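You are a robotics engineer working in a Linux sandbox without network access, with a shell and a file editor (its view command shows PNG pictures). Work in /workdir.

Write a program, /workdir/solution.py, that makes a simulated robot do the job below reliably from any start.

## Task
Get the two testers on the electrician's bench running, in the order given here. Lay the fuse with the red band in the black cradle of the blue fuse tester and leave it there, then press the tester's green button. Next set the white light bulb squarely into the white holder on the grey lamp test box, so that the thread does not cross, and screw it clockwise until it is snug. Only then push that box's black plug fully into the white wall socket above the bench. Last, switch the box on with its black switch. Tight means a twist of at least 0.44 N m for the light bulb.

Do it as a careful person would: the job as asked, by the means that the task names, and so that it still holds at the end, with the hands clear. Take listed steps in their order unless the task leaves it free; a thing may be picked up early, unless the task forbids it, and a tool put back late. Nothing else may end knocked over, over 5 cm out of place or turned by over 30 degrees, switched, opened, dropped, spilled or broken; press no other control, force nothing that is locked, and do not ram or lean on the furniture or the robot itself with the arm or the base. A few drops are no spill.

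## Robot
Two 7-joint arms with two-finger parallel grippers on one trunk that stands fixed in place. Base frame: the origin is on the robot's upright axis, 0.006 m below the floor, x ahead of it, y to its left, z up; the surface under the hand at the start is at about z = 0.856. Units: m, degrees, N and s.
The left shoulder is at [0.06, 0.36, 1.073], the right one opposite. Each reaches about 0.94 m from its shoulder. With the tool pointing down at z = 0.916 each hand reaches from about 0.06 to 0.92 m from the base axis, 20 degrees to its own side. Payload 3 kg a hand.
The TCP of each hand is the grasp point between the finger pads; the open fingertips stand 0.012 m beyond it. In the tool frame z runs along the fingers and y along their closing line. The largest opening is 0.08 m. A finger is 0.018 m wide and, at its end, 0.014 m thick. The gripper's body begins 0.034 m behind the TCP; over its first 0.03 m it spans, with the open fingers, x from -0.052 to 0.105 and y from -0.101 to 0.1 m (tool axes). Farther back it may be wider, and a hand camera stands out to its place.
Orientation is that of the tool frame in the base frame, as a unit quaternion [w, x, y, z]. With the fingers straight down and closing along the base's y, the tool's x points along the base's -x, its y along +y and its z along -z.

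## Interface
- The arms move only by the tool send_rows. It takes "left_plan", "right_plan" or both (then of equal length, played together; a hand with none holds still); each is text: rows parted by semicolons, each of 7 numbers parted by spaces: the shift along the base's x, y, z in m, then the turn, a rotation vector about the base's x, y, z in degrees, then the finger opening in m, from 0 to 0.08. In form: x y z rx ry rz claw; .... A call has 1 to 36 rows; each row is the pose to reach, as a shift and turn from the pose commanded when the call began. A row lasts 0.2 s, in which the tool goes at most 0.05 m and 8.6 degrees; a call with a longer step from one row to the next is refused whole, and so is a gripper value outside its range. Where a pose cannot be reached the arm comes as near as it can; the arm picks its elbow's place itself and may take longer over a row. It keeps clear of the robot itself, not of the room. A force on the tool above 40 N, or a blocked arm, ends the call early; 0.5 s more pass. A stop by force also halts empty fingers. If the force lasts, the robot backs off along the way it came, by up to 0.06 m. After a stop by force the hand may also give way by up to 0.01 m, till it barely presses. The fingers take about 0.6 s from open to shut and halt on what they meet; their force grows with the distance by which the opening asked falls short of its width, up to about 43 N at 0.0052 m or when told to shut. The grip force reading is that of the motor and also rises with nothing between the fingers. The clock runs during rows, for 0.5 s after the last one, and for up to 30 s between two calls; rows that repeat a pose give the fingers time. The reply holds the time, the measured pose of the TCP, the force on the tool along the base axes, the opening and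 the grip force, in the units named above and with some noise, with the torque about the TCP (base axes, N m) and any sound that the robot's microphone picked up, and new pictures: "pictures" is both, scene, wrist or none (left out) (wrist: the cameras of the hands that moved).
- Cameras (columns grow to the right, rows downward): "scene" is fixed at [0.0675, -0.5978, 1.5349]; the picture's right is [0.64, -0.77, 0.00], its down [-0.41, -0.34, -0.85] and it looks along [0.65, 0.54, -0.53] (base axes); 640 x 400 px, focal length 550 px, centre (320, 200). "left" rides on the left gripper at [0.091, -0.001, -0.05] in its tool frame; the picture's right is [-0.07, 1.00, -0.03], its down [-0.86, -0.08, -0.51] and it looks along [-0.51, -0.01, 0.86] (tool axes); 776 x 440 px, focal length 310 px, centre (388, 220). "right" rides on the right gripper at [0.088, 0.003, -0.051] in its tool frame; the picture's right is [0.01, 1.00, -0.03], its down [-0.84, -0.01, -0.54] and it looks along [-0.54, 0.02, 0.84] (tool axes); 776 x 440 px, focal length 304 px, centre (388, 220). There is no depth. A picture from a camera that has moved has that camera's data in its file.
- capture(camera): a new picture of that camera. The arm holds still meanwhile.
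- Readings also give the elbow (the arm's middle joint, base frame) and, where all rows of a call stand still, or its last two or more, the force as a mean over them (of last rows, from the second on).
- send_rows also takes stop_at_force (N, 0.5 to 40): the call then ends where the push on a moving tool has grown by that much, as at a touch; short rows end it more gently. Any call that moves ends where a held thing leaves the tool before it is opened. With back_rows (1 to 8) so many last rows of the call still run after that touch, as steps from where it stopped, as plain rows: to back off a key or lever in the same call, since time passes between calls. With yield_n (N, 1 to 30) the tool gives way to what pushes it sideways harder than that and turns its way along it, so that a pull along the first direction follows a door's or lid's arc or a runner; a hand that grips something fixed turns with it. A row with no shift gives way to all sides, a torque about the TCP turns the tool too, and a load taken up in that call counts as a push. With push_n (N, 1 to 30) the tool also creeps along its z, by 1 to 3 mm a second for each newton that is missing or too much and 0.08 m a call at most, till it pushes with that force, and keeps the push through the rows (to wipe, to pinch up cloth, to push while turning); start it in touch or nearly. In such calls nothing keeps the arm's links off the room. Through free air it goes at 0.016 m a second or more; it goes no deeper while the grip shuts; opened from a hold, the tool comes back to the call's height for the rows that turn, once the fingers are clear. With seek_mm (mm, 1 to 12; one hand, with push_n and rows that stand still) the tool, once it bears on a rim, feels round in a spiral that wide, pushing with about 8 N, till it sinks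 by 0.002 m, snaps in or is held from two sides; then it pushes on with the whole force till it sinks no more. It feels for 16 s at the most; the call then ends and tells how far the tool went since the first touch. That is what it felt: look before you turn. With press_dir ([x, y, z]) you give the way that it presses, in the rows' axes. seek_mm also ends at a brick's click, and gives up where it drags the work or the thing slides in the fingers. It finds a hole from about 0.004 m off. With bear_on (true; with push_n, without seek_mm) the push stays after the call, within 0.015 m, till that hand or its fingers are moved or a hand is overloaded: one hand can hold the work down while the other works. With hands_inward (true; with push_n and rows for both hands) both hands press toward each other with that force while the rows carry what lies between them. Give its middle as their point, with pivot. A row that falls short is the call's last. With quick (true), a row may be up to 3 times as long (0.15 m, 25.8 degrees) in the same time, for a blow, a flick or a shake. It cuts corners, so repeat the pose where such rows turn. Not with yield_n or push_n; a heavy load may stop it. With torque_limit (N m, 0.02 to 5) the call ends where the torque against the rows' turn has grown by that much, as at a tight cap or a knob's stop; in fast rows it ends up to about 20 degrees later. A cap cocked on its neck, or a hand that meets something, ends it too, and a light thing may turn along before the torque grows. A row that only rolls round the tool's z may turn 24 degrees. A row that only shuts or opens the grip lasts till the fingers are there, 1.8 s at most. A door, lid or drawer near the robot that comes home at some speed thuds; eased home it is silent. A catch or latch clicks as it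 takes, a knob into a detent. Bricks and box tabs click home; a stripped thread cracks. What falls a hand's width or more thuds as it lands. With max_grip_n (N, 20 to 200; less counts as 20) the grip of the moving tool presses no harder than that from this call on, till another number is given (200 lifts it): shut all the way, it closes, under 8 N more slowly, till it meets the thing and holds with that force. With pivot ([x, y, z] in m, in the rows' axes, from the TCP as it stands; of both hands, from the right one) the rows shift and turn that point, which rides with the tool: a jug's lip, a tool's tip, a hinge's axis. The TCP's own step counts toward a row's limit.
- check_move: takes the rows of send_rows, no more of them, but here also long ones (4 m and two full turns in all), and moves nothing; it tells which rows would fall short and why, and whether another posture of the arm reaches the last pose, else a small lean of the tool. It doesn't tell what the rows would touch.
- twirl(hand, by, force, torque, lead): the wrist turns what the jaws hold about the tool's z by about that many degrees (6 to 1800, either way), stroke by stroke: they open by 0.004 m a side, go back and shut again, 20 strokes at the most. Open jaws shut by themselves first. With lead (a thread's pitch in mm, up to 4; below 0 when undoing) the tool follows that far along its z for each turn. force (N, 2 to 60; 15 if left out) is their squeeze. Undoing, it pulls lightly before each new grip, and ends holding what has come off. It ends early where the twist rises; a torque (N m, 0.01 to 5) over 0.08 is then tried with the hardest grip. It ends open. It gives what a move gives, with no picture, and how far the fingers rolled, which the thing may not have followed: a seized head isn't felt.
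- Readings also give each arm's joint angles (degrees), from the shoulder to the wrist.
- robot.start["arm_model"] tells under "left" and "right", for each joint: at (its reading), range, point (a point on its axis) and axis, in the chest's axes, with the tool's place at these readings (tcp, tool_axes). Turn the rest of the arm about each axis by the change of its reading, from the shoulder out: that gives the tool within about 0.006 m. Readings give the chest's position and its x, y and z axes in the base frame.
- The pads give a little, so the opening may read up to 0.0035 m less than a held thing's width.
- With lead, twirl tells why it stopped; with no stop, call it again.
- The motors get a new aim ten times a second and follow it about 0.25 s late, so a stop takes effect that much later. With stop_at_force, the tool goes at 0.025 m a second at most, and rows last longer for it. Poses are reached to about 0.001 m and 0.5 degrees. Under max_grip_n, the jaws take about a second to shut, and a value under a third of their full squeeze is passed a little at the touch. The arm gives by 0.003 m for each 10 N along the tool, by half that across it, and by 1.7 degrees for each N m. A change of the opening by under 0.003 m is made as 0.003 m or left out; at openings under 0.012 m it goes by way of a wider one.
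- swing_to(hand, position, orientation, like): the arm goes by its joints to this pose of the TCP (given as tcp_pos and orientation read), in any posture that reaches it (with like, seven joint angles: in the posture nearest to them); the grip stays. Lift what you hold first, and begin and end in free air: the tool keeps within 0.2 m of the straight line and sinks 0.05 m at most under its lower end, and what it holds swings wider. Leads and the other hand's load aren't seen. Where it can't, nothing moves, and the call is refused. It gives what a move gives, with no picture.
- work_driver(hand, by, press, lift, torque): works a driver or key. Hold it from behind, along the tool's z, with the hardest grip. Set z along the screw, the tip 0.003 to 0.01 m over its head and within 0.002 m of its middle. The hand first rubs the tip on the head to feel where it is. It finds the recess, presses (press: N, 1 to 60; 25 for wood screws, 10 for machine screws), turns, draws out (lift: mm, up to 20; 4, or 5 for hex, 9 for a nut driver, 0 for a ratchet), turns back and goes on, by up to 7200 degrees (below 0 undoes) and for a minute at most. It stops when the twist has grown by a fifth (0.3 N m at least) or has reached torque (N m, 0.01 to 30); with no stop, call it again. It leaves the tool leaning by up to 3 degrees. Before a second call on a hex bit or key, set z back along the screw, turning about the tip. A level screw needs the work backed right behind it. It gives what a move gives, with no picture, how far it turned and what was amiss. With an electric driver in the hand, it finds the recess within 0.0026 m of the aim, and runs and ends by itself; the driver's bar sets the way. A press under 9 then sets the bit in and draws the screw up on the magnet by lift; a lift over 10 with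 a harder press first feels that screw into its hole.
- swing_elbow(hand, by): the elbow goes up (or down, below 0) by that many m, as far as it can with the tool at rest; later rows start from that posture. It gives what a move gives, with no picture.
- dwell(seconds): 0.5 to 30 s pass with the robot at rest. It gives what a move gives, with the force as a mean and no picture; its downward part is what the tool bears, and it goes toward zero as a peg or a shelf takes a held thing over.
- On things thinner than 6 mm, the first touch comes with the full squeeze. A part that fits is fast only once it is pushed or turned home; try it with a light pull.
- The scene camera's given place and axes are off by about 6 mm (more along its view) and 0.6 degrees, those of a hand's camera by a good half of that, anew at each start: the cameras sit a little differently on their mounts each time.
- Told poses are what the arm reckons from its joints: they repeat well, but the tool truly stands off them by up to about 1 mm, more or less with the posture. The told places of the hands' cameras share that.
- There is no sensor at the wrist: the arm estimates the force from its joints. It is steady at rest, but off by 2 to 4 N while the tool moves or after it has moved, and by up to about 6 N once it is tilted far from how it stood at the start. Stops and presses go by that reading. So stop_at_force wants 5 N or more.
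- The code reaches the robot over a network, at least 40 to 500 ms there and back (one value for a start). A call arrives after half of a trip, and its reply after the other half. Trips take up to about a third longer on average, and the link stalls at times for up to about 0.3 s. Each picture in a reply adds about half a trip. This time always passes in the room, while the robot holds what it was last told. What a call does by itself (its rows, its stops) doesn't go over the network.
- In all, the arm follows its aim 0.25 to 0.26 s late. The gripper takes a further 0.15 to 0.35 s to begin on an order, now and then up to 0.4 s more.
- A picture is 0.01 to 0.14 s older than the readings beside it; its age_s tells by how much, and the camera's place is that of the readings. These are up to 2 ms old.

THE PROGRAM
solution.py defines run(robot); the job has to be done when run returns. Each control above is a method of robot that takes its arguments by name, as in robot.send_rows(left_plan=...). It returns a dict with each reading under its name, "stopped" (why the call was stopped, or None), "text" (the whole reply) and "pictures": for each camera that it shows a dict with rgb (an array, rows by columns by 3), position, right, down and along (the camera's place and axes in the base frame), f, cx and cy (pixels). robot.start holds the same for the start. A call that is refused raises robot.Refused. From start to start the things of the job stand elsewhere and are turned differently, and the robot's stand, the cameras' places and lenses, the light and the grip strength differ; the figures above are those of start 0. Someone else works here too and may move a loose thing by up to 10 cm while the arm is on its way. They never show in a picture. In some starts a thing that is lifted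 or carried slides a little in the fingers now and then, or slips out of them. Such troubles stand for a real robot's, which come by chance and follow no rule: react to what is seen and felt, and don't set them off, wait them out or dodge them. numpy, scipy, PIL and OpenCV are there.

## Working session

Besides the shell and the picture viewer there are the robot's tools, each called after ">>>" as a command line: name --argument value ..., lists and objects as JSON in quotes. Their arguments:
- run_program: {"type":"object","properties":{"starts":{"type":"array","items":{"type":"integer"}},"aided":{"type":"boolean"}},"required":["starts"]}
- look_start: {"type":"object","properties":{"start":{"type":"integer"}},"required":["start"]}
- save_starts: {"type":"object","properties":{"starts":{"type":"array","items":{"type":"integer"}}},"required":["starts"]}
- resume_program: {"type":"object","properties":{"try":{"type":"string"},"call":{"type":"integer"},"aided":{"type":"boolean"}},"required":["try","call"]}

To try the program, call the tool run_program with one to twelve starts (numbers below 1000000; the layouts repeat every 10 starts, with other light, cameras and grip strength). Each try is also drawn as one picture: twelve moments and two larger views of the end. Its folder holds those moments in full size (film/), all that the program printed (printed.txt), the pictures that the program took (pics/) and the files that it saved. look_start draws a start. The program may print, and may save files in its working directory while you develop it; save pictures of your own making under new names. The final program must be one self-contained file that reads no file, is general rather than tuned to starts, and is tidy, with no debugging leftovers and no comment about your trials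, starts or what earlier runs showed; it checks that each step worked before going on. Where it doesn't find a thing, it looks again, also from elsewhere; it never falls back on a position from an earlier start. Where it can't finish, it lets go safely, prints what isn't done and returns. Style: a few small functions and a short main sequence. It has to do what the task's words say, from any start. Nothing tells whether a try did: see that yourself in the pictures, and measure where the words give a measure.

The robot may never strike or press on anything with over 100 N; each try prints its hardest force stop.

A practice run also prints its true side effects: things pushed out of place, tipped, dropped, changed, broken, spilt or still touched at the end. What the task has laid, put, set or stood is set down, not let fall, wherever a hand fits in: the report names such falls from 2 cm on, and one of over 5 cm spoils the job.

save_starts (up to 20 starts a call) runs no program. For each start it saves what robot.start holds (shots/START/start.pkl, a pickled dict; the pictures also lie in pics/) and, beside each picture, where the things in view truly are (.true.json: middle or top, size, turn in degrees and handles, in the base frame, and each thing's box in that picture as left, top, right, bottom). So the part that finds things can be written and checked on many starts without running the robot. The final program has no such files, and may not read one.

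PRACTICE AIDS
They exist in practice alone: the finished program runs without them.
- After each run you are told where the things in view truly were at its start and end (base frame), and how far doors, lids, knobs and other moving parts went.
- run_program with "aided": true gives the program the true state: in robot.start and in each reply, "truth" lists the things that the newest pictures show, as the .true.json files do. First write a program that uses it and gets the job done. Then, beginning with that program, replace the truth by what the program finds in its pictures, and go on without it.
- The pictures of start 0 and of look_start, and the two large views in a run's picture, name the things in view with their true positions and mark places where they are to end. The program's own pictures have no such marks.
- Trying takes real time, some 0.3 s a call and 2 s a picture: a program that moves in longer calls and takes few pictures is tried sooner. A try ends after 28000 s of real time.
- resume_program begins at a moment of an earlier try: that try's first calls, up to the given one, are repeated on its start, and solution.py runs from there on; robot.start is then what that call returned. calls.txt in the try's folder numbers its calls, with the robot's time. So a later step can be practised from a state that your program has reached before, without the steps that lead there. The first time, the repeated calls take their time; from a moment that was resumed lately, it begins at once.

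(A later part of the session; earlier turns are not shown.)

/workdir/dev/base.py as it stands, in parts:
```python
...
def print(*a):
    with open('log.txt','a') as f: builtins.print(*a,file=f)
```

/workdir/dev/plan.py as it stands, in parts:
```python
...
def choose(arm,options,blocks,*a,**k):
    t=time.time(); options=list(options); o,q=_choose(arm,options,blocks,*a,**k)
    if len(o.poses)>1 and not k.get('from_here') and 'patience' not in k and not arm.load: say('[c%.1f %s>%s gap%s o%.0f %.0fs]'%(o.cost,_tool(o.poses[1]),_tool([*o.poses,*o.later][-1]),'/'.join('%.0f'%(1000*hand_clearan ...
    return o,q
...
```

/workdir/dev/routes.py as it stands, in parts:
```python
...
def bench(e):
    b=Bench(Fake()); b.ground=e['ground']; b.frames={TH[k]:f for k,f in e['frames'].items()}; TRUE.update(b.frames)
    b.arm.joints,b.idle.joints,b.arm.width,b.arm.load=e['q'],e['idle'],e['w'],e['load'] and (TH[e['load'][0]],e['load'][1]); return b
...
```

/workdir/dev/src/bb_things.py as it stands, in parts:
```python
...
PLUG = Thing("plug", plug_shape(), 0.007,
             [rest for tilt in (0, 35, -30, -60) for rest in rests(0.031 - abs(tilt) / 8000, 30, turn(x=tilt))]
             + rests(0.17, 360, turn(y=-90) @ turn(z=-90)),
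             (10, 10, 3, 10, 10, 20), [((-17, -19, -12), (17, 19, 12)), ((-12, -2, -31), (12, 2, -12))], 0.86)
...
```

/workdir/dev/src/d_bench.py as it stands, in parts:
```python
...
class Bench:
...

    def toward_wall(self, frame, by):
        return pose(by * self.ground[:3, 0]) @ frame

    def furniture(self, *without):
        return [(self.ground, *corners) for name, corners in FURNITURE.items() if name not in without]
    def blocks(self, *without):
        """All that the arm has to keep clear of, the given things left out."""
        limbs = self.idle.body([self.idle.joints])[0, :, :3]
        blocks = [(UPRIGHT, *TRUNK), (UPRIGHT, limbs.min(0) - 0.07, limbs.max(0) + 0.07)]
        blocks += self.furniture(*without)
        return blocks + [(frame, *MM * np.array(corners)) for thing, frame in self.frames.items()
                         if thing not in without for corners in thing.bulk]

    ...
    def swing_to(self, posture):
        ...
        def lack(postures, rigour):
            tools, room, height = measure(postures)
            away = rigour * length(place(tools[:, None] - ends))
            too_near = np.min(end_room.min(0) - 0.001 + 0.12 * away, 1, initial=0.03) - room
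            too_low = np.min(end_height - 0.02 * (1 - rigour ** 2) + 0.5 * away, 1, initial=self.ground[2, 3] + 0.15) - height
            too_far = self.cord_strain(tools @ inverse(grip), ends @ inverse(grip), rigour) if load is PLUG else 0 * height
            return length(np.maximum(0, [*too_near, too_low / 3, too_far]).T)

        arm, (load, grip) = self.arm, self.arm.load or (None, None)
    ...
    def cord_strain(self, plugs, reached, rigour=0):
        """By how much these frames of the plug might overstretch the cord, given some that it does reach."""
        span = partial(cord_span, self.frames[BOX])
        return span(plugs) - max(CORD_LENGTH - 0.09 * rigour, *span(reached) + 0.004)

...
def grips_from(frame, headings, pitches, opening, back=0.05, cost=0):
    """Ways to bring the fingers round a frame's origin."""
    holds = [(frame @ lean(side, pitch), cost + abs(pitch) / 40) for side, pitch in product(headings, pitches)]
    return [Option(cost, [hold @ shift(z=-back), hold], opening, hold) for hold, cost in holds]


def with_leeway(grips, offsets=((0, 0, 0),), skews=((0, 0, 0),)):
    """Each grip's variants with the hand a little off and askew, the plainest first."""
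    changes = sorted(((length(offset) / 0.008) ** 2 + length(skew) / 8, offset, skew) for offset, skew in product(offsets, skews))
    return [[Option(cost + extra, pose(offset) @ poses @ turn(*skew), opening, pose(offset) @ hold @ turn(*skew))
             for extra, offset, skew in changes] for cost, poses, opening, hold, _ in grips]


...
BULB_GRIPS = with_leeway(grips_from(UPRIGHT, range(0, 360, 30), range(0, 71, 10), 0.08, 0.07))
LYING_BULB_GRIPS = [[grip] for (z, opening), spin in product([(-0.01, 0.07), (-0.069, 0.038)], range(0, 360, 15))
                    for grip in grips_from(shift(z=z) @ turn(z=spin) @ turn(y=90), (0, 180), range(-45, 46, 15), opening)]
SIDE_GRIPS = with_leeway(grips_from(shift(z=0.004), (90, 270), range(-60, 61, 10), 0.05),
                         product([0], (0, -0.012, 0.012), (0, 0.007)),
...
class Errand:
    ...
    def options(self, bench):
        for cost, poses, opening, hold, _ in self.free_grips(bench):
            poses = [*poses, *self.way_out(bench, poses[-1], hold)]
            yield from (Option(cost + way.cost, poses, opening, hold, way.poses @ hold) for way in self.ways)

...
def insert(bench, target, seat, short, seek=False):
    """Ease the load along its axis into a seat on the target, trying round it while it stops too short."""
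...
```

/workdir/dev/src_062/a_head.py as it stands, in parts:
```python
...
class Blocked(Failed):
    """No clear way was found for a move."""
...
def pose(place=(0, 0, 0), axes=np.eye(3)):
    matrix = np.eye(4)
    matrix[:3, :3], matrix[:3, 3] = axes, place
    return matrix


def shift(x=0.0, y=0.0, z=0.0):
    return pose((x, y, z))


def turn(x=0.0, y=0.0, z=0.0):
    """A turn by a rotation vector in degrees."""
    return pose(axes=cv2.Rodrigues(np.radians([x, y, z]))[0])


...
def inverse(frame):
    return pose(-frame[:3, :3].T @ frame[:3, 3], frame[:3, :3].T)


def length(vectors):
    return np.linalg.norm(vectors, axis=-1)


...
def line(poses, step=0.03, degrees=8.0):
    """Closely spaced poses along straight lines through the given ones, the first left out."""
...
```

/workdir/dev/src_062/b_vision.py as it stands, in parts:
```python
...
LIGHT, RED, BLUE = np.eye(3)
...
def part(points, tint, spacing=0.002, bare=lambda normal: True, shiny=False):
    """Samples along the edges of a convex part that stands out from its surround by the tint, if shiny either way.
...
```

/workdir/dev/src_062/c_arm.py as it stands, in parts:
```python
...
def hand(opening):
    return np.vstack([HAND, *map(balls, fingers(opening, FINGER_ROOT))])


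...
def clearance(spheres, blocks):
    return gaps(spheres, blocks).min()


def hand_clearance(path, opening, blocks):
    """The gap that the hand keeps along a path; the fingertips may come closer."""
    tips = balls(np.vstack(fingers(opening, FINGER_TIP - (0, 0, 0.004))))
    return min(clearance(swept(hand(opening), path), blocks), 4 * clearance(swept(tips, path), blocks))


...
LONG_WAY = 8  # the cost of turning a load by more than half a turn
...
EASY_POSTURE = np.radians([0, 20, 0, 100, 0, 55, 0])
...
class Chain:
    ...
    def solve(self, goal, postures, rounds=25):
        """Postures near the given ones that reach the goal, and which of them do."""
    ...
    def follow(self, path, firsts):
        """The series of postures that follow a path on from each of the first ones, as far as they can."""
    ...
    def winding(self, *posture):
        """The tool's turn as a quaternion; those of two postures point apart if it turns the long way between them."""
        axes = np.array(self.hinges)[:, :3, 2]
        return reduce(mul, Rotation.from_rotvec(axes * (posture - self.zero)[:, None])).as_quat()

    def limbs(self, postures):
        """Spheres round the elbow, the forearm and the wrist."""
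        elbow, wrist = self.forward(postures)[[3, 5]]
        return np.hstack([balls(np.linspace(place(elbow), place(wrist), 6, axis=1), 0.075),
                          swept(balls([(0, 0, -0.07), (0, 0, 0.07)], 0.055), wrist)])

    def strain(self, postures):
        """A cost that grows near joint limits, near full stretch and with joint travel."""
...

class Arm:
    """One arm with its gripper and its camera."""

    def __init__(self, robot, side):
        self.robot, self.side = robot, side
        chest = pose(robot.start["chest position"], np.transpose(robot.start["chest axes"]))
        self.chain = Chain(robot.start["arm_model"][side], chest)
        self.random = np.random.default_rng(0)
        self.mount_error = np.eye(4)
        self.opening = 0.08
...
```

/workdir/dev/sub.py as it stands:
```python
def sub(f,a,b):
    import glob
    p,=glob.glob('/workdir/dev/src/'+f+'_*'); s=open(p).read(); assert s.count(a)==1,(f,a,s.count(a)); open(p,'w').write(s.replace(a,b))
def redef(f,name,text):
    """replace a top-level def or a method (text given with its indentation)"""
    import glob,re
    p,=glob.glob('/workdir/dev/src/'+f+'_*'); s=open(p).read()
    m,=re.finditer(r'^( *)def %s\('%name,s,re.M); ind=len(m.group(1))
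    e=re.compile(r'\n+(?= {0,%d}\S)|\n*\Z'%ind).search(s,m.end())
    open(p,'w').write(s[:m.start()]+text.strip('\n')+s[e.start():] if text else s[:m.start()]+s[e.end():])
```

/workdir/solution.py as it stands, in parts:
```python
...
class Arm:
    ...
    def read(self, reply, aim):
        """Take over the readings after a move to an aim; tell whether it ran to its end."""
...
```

```bash
cd /workdir && W=170 dev/lg 063_start109 '^[!]|FAILED|chose|slide|route|fit bulb|held|twisted' | head -40;  W=170 dev/lg 061 'FAILED|^[!].*force' | grep -v 'nowhere' | head -40
```

```text
=== 063_start109
#1 [16] fit bulb sup 0.80 ev 162 err [0.1 -0.8 1.4] yaw 117 tilt 86.8 (true -127 87)
#2 [21] fit bulb sup 0.71 ev 132 err [0. -0.7 0.6] yaw 48 tilt 87.4 (true -127 87)
# chose cost 1.0 44/30/0.0 -> -1/30/0.0 gap 7 12 open 0.038
#4 [30] held bulb sup 0.62 ev 25 err [-0.2 -0.4 -1.1] yaw 47 tilt 87.0 (true -127 87)
# slide [0.8 0.5 1.5] [-0.2 0.4 0.1] w 0.0244
# chose cost 1.0 -0/30/0.0 -> -0/30/0.0 gap 12 open 0.034
#5 [35] held bulb sup 0.62 ev 26 err [-0.4 -0.4 -0.9] yaw 3 tilt 87.3 (true -171 87)
# slide [0.2 0.1 0.3] [-0.2 0.1 0.] w 0.0244
!36 r t 248.5 [0.6838, 0.1721, 0.8823] F [-1.9, -0.4, 4.5] M [-0.02, 0.16, 0.01] w 0.0244 {'force': 6} 
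#6 [47] fit bulb sup 0.77 ev 215 err [-0.5 -0.1 1.] yaw 3 tilt 86.2 (true -172 87)
# chose cost 2.1 100/37/0.6 -> -60/50/-0.8 gap 23 40 open 0.080
#8 [56] held bulb sup 0.80 ev 53 err [0. -0.5 -0.6] yaw 3 tilt 85.9 (true -172 87)
# slide [-0.2 0.1 -0.2] [-0.1 0. -0.] w 0.0576
# chose cost 0.9 10/50/-0.8 -> -60/50/-0.8 gap 40 open 0.068
#9 [62] held bulb sup 0.61 ev 33 err [0. 1. -0.2] yaw 100 tilt 1.1 (true -19 0)
# slide [-1.3 -0.1 0.8] [-0.1 -1.1 0.3] w 0.0572
#10 [63] held bulb sup 0.62 ev 34 err [0.1 0.5 0.6] yaw 100 tilt 1.5 (true -19 0)
# slide [0.2 0.4 0.2] [-0. -0.3 0.1] w 0.0572
!65 r t 296.7 [0.7588, -0.0838, 1.0103] F [-0.1, 0.9, 4.4] M [-0.16, 0.49, -0.23] w 0.0572 {'force': 6} 
# twisted 70
# twisted 70
# twisted 70
!84 r t 356.9 [0.7588, -0.0829, 1.0094] F [-1.5, 0.5, 3.1] M [0.19, 0.2, -0.05] w 0.0572 {'torque_limit': 0.68} 
# twisted 53
!89 r t 365.0 [0.7593, -0.0838, 1.0101] F [1.1, 0.5, 1.7] M [-0.09, 0.17, -0.17] w 0.0582 {'torque_limit': 0.68} 
# twisted 2
=== 061_start100
!67 l t 118.6 [0.4532, 0.263, 0.9215] F [-0.2, -1.3, 1.3] M [0.23, 0.01, 0.04] w 0.0491 {'force': 6} 
!85 l t 147.1 [0.543, 0.2265, 0.9155] F [-0.2, 0.1, 3.6] M [-0.04, 0.13, 0.01] w 0.0 {'force': 10} click 
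!118 r t 202.1 [0.7075, -0.1381, 1.0118] F [-0.9, -2.8, 0.1] M [0.04, -0.15, 0.33] w 0.058 {'force': 6} 
!183 r t 328.2 [0.9159, -0.3392, 1.0268] F [-1.7, 0.6, -3.1] M [-0.07, -0.03, 0.34] w 0.036 {'force': 6} 
!186 r t 338.3 [0.9345, -0.336, 1.0259] F [-5.0, -2.1, -1.9] M [0.0, -0.15, 0.52] w 0.036 {'push_n': 30} snap 
=== 061_start102
!67 l t 129.0 [0.5267, 0.1569, 0.9091] F [-1.4, -0.6, 0.6] M [0.2, -0.27, 0.01] w 0.0157 {'force': 6} 
!82 l t 154.9 [0.6108, 0.1098, 0.9061] F [-1.6, -1.1, 3.4] M [0.34, -0.27, -0.11] w 0.0 {'force': 10} click 
!115 r t 216.7 [0.7132, -0.4368, 1.0028] F [0.3, -0.2, 1.3] M [-0.23, -0.22, -0.01] w 0.0576 {'force': 6} 
!169 r t 336.0 [0.8395, -0.5526, 1.0167] F [1.5, -4.0, -2.3] M [-0.55, -0.11, -0.01] w 0.04 {'force': 6} 
!190 r t 382.3 [0.8223, -0.5372, 1.0158] F [-5.3, -1.0, 0.6] M [0.08, -0.14, -0.38] w 0.0 {'force': 38} snap 
=== 061_start107
!65 l t 124.5 [0.4968, 0.289, 0.9252] F [-1.5, -0.7, 3.8] M [0.05, -0.14, 0.05] w 0.0492 {'force': 6} 
!81 l t 150.2 [0.5864, 0.2487, 0.9189] F [-0.7, -1.4, 3.8] M [0.29, -0.18, 0.13] w 0.0 {'force': 10} click 
!118 r t 214.0 [0.86, -0.0537, 1.0162] F [0.2, 0.3, 2.7] M [-0.19, -0.01, -0.12] w 0.058 {'force': 6} 
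!181 r t 357.6 [0.9165, -0.3439, 1.0306] F [-4.8, 1.4, -0.9] M [0.1, -0.28, -0.06] w 0.0405 {'force': 6} 
=== 061_start108
#! FAILED the red fuse is no longer where it was
!92 l t 196.1 [0.5118, 0.1914, 0.9121] F [1.6, 1.4, -1.1] M [-0.11, 0.21, 0.16] w 0.0157 {'force': 6} 
!107 l t 225.4 [0.5971, 0.1468, 0.9093] F [-0.1, 1.8, 2.4] M [-0.14, 0.12, 0.13] w 0.0 {'force': 10} click 
!144 r t 302.5 [0.7411, -0.4194, 1.0046] F [0.1, 0.2, 4.4] M [0.03, -0.02, 0.25] w 0.0571 {'force': 6} 
!211 r t 462.3 [0.8731, -0.4671, 1.0065] F [-0.5, -0.9, -1.8] M [0.03, 0.0, -0.01] w 0.0381 {'force': 6} 
!215 r t 477.6 [0.8902, -0.4675, 1.0061] F [-5.3, 0.3, -0.6] M [0.04, 0.05, -0.23] w 0.038 {'push_n': 30} 
!234 r t 515.7 [0.8716, -0.4681, 1.0198] F [-6.2, 0.0, -1.0] M [-0.05, 0.15, 0.12] w 0.0 {'force': 38} snap 
=== 061_start109
!62 l t 108.4 [0.4848, 0.3426, 0.9203] F [0.3, -0.7, 1.0] M [0.29, -0.08, 0.09] w 0.0158 {'force': 6} 
!78 l t 134.6 [0.5774, 0.3067, 0.9146] F [1.6, -1.7, 2.3] M [0.15, -0.02, -0.03] w 0.0 {'force': 10} click 
#! FAILED the right arm was stopped on its way
=== 061_start110
!63 l t 109.0 [0.4528, 0.2613, 0.9118] F [0.9, -1.3, -0.8] M [0.12, 0.08, 0.03] w 0.049 {'force': 6} 
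!81 l t 136.0 [0.5414, 0.2257, 0.9047] F [0.3, 0.3, 3.1] M [0.02, -0.07, 0.18] w 0.0 {'force': 10} click 
!111 r t 187.4 [0.7085, -0.138, 1.0016] F [0.5, 0.4, 3.1] M [-0.06, 0.19, -0.04] w 0.058 {'force': 6} 
!168 r t 303.5 [0.9161, -0.338, 1.0165] F [-1.2, 2.3, -0.2] M [-0.28, -0.01, -0.38] w 0.0359 {'force': 6} 
!171 r t 311.6 [0.9342, -0.3367, 1.0148] F [-7.1, 1.3, 1.3] M [-0.2, -0.24, -0.27] w 0.0359 {'push_n': 30} snap 
```

```bash
cd /workdir && dev/mk final && cat > dev/lint.py <<'E'
import ast,re,collections
s=open('/workdir/solution.py').read()
for i,l in enumerate(s.split('\n'),1):
    if len(l)>120: print(i,len(l),l.strip())
    if l!=l.rstrip(): print(i,'trailing')
t=ast.parse(s); words=collections.Counter()
for n in ast.walk(t):
    if isinstance(n,ast.Name) and isinstance(n.ctx,ast.Load): words[n.id]+=1
    if isinstance(n,ast.Attribute) and isinstance(n.ctx,ast.Load): words[n.attr]+=1
for n in ast.walk(t):
    names=[]
    if isinstance(n,(ast.FunctionDef,ast.ClassDef)): names=[n.name]
    if isinstance(n,ast.Name) and isinstance(n.ctx,ast.Store): names=[n.id]
    if isinstance(n,ast.Attribute) and isinstance(n.ctx,ast.Store): names=[n.attr]
    if isinstance(n,(ast.Import,ast.ImportFrom)): names=[a.asname or a.name for a in n.names]
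    for x in names:
        if not words[x] and x[0]!='_' and x!='run': print('unused',x,n.lineno)
    if isinstance(n,ast.FunctionDef):
        used={m.id for m in ast.walk(n) if isinstance(m,ast.Name) and isinstance(m.ctx,ast.Load)}
        for x in [a.arg for a in n.args.args]+[m.id for m in ast.walk(n) if isinstance(m,ast.Name) and isinstance(m.ctx,ast.Store)]:
            if x not in used and x not in('_','self'): print('unused local',x,'in',n.name)
        if n.end_lineno-n.lineno>24: print('long',n.name,n.end_lineno-n.lineno)
for m in re.finditer(r'(\n+)(def |class |# -----|@dataclass)',s):
    if len(m[1])!=3: print('blank',s[:m.end()].count('\n')+1,len(m[1]),s[m.start(2):m.start(2)+25].split('\n')[0])
print(s.count('\n'),'lines')
E
python3 dev/lint.py
```

```text
235 122 return np.c_[motion, np.cross(points, motion)][seen], offsets[best], np.minimum(peaks[best], 1), samples[seen, 15]
336 123 return Shape(core, part(band, colour, 0.001, side), part(white, 8 * LIGHT, 0.003, side), part(whole, 25 * BLUE, 0.003))
454 121 # Poses to go through in straight lines; hold is the tool's pose on a thing, which a swing then takes to the later poses.
460 124 SEED_POSTURES = EASY_POSTURE + np.radians([50, 20, 80, 20, 160, 40, 170]) * np.random.default_rng(0).uniform(-1, 1, (60, 7))
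642 121 return 0.15 * np.abs(goal - joints).sum() + LONG_WAY * bool(loaded and winding(*joints) @ winding(*goal) < 0)
651 124 plans = plans and [min(((so_far + cost + travel(joints, first, firsts or self.load), [*firsts, first], last)
793 126 too_low = np.min(end_height - 0.02 * (1 - rigour ** 2) + 0.5 * away, 1, initial=self.ground[2, 3] + 0.15) - height
794 123 too_far = self.cord_strain(tools @ inverse(grip), ends @ inverse(grip), rigour) if load is PLUG else 0 * height
899 130 changes = sorted(((length(offset) / 0.008) ** 2 + length(skew) / 8, offset, skew) for offset, skew in product(offsets, skews))
925 122 for grip in grips_from(shift(z=z) @ turn(z=spin) @ turn(y=90), (0, 180), range(-45, 46, 15), opening)]
971 121 bench.arm.choose(self.options(bench), bench.blocks(self.thing), margin=bench.margin, patience=0, dearest=dearest)
long choose 43
unused toward_wall 761
blank 30 2 def pose(place=(0, 0, 0),
blank 254 1 class Thing:
blank 409 2 def balls(points, radius=
blank 887 2 def raised(frame, by):
blank 932 1 class Errand:
blank 1081 2 def cord_span(box, plugs)
1418 lines
```

```bash
cd /workdir && dev/pp all 0 1 2 3 5 7 | sed 's/ [0-9]*s\([]>]\|$\)//g' | sort > /tmp/before.txt; python3 - <<'E'
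import sys; sys.path.insert(0,'dev')
from sub import *
sub('b','''        return np.c_[motion, np.cross(points, motion)][seen], offsets[best], np.minimum(peaks[best], 1), samples[seen, 15]
''','''        motion = np.c_[motion, np.cross(points, motion)]
        return motion[seen], offsets[best], np.minimum(peaks[best], 1), samples[seen, 15]
''')
sub('bb','''part(white, 8 * LIGHT, 0.003, side), part(whole''','''part(white, 8 * LIGHT, 0.003, side),
                 part(whole''')
sub('c',"# Poses to go through in straight lines; hold is the tool's pose on a thing, which a swing then takes to the later poses.",
"# Poses to go through in straight lines. Hold is the tool's pose on a thing, which a swing takes to the later poses.")
sub('c','''SEED_POSTURES = EASY_POSTURE + np.radians([50, 20, 80, 20, 160, 40, 170]) * np.random.default_rng(0).uniform(-1, 1, (60, 7))
''','''SEED_SPREAD = np.radians([50, 20, 80, 20, 160, 40, 170])
SEED_POSTURES = EASY_POSTURE + SEED_SPREAD * np.random.default_rng(0).uniform(-1, 1, (60, 7))
''')
redef('c','choose','''    def choose(self, options, blocks, patience=25, dearest=np.inf, **demands):
        """The best option that is in reach and clear of the blocks, and the posture to begin it in."""
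        judge, best, best_cost = Judge(self, blocks, **demands), None, dearest
        for least, option in sorted(((judge.least_cost(option), option) for option in options), key=itemgetter(0)):
            if least + 0.4 >= best_cost or best and patience <= 0:
                break
            plans = judge.plans(option)
            patience -= bool(plans)
            for cost, firsts, _ in plans:
                if least + cost < best_cost:
                    best, best_cost = (option, firsts[0]), least + cost
        if best is None:
            raise Blocked(f"the {self.side} hand finds no clear way")
        return best
''')
sub('c','''class Arm:
''','''class Judge:
    """Puts costs on an arm's options. They must keep the margin from the blocks, and should keep the wanted gap."""

    def __init__(self, arm, blocks, from_here=False, margin=0.003, wanted=0.02):
        self.arm, self.blocks, self.from_here, self.margin, self.wanted = arm, blocks, from_here, margin, wanted
        self.tightness, self.tracks, self.winding = map(cache, (self.tightness, self.tracks, arm.chain.winding))

    def crowding(self, gap):
        return 5 * max(0, 1 - gap / self.wanted) ** 3 if gap > self.margin else np.inf

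    def path(self, leg):
        poses = np.reshape(leg, (-1, 4, 4))
        return line([self.arm.tool if self.from_here else poses[0], *poses])

    def tightness(self, leg, opening):
        return self.crowding(hand_clearance(self.path(leg), opening, self.blocks))

    def least_cost(self, option):
        return option.cost + sum(self.tightness(leg, option.opening) for leg in legs(option))

    def tracks(self, leg):
        """The costs of following a leg in various postures, with the first and the last of these."""
        chain, path = self.arm.chain, self.path(leg)
        firsts, reached = chain.solve(path[0], [self.arm.joints] if self.from_here else SEED_POSTURES)
        tracks = [(chain.strain(series) + self.crowding(clearance(chain.limbs(series), self.blocks) / 2), series)
                  for series in chain.follow(path, np.array(firsts)[reached])]
        return [(cost, series[0], series[-1]) for cost, series in tracks if cost < np.inf]

    def travel(self, joints, goal, loaded):
        """The cost of a swing; a load is best turned the short way, or a cord might wind round the hand."""
        long_way = loaded and self.winding(*joints) @ self.winding(*goal) < 0
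        return 0.15 * np.abs(goal - joints).sum() + LONG_WAY * bool(long_way)

    def plans(self, option):
        """Ways to carry out an option: the cost, the first posture of each leg, and the last posture of all."""
        plans = [(0, [], self.arm.joints)]
        for leg in legs(option):
            plans = plans and [
                min(((so_far + cost + self.travel(joints, first, firsts or self.arm.load), [*firsts, first], last)
                     for so_far, firsts, joints in plans), key=itemgetter(0)) for cost, first, last in self.tracks(leg)]
        return plans


def legs(option):
    return [tuple(np.ravel(poses)) for poses in (option.poses, option.later) if len(poses)]


class Arm:
''')
sub('d','''    def toward_wall(self, frame, by):
        return pose(by * self.ground[:3, 0]) @ frame

''','')
sub('d','''            too_near = np.min(end_room.min(0) - 0.001 + 0.12 * away, 1, initial=0.03) - room
            too_low = np.min(end_height - 0.02 * (1 - rigour ** 2) + 0.5 * away, 1, initial=self.ground[2, 3] + 0.15) - height
            too_far = self.cord_strain(tools @ inverse(grip), ends @ inverse(grip), rigour) if load is PLUG else 0 * height
            return length(np.maximum(0, [*too_near, too_low / 3, too_far]).T)
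''','''            least_room = np.min(end_room.min(0) - 0.001 + 0.12 * away, 1, initial=0.03)
            least_height = np.min(end_height - 0.02 * (1 - rigour ** 2) + away / 2, 1, initial=self.ground[2, 3] + 0.15)
            lacks = [*least_room - room, (least_height - height) / 3]
            if load is PLUG:
                lacks.append(self.cord_strain(tools @ inverse(grip), ends @ inverse(grip), rigour))
            return length(np.maximum(0, lacks).T)
''')
sub('d','''    changes = sorted(((length(offset) / 0.008) ** 2 + length(skew) / 8, offset, skew) for offset, skew in product(offsets, skews))
''','''    changes = sorted(((length(offset) / 0.008) ** 2 + length(skew) / 8, offset, skew)
                     for offset, skew in product(offsets, skews))
''')
sub('d','''LYING_BULB_GRIPS = [[grip] for (z, opening), spin in product([(-0.01, 0.07), (-0.069, 0.038)], range(0, 360, 15))
                    for grip in grips_from(shift(z=z) @ turn(z=spin) @ turn(y=90), (0, 180), range(-45, 46, 15), opening)]
''','''LYING_BULB_GRIPS = with_leeway(
    grip for (z, opening), spin in product([(-0.01, 0.07), (-0.069, 0.038)], range(0, 360, 15))
    for grip in grips_from(shift(z=z) @ turn(z=spin) @ turn(y=90), (0, 180), range(-45, 46, 15), opening))
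''')
sub('d','''        bench.arm.choose(self.options(bench), bench.blocks(self.thing), margin=bench.margin, patience=0, dearest=dearest)
''','''        blocks = bench.blocks(self.thing)
        bench.arm.choose(self.options(bench), blocks, patience=0, dearest=dearest, margin=bench.margin)
''')
E
dev/mk final; python3 dev/lint.py; dev/pp all 0 1 2 3 5 7 | sed 's/ [0-9]*s\([]>]\|$\)//g' | sort > /tmp/after.txt; diff /tmp/before.txt /tmp/after.txt && cut -c1-60 /tmp/after.txt; dev/mk
```

```text
blank 30 2 def pose(place=(0, 0, 0),
blank 255 1 class Thing:
blank 411 2 def balls(points, radius=
blank 906 2 def raised(frame, by):
blank 953 1 class Errand:
blank 1103 2 def cord_span(box, plugs)
1440 lines
ok  0 all first 12 [c1.6 30/30/-0.5>-63/30/-0.5 gap34/18 o80
ok  1 all first 11 [c3.0 90/50/-0.8>-22/50/-0.8 gap29/14 o80
ok  2 all first 13 [c1.4 60/20/-0.3>-8/20/-0.3 gap59/19 o80 
ok  3 all first 14 [c2.5 90/50/-0.8>36/50/-0.8 gap25/16 o80 
ok  5 all first 11 [c1.6 30/30/-0.5>-58/30/-0.5 gap36/16 o80
ok  7 all first 12 [c2.4 90/60/-0.9>-37/60/-0.9 gap12/17 o80
```

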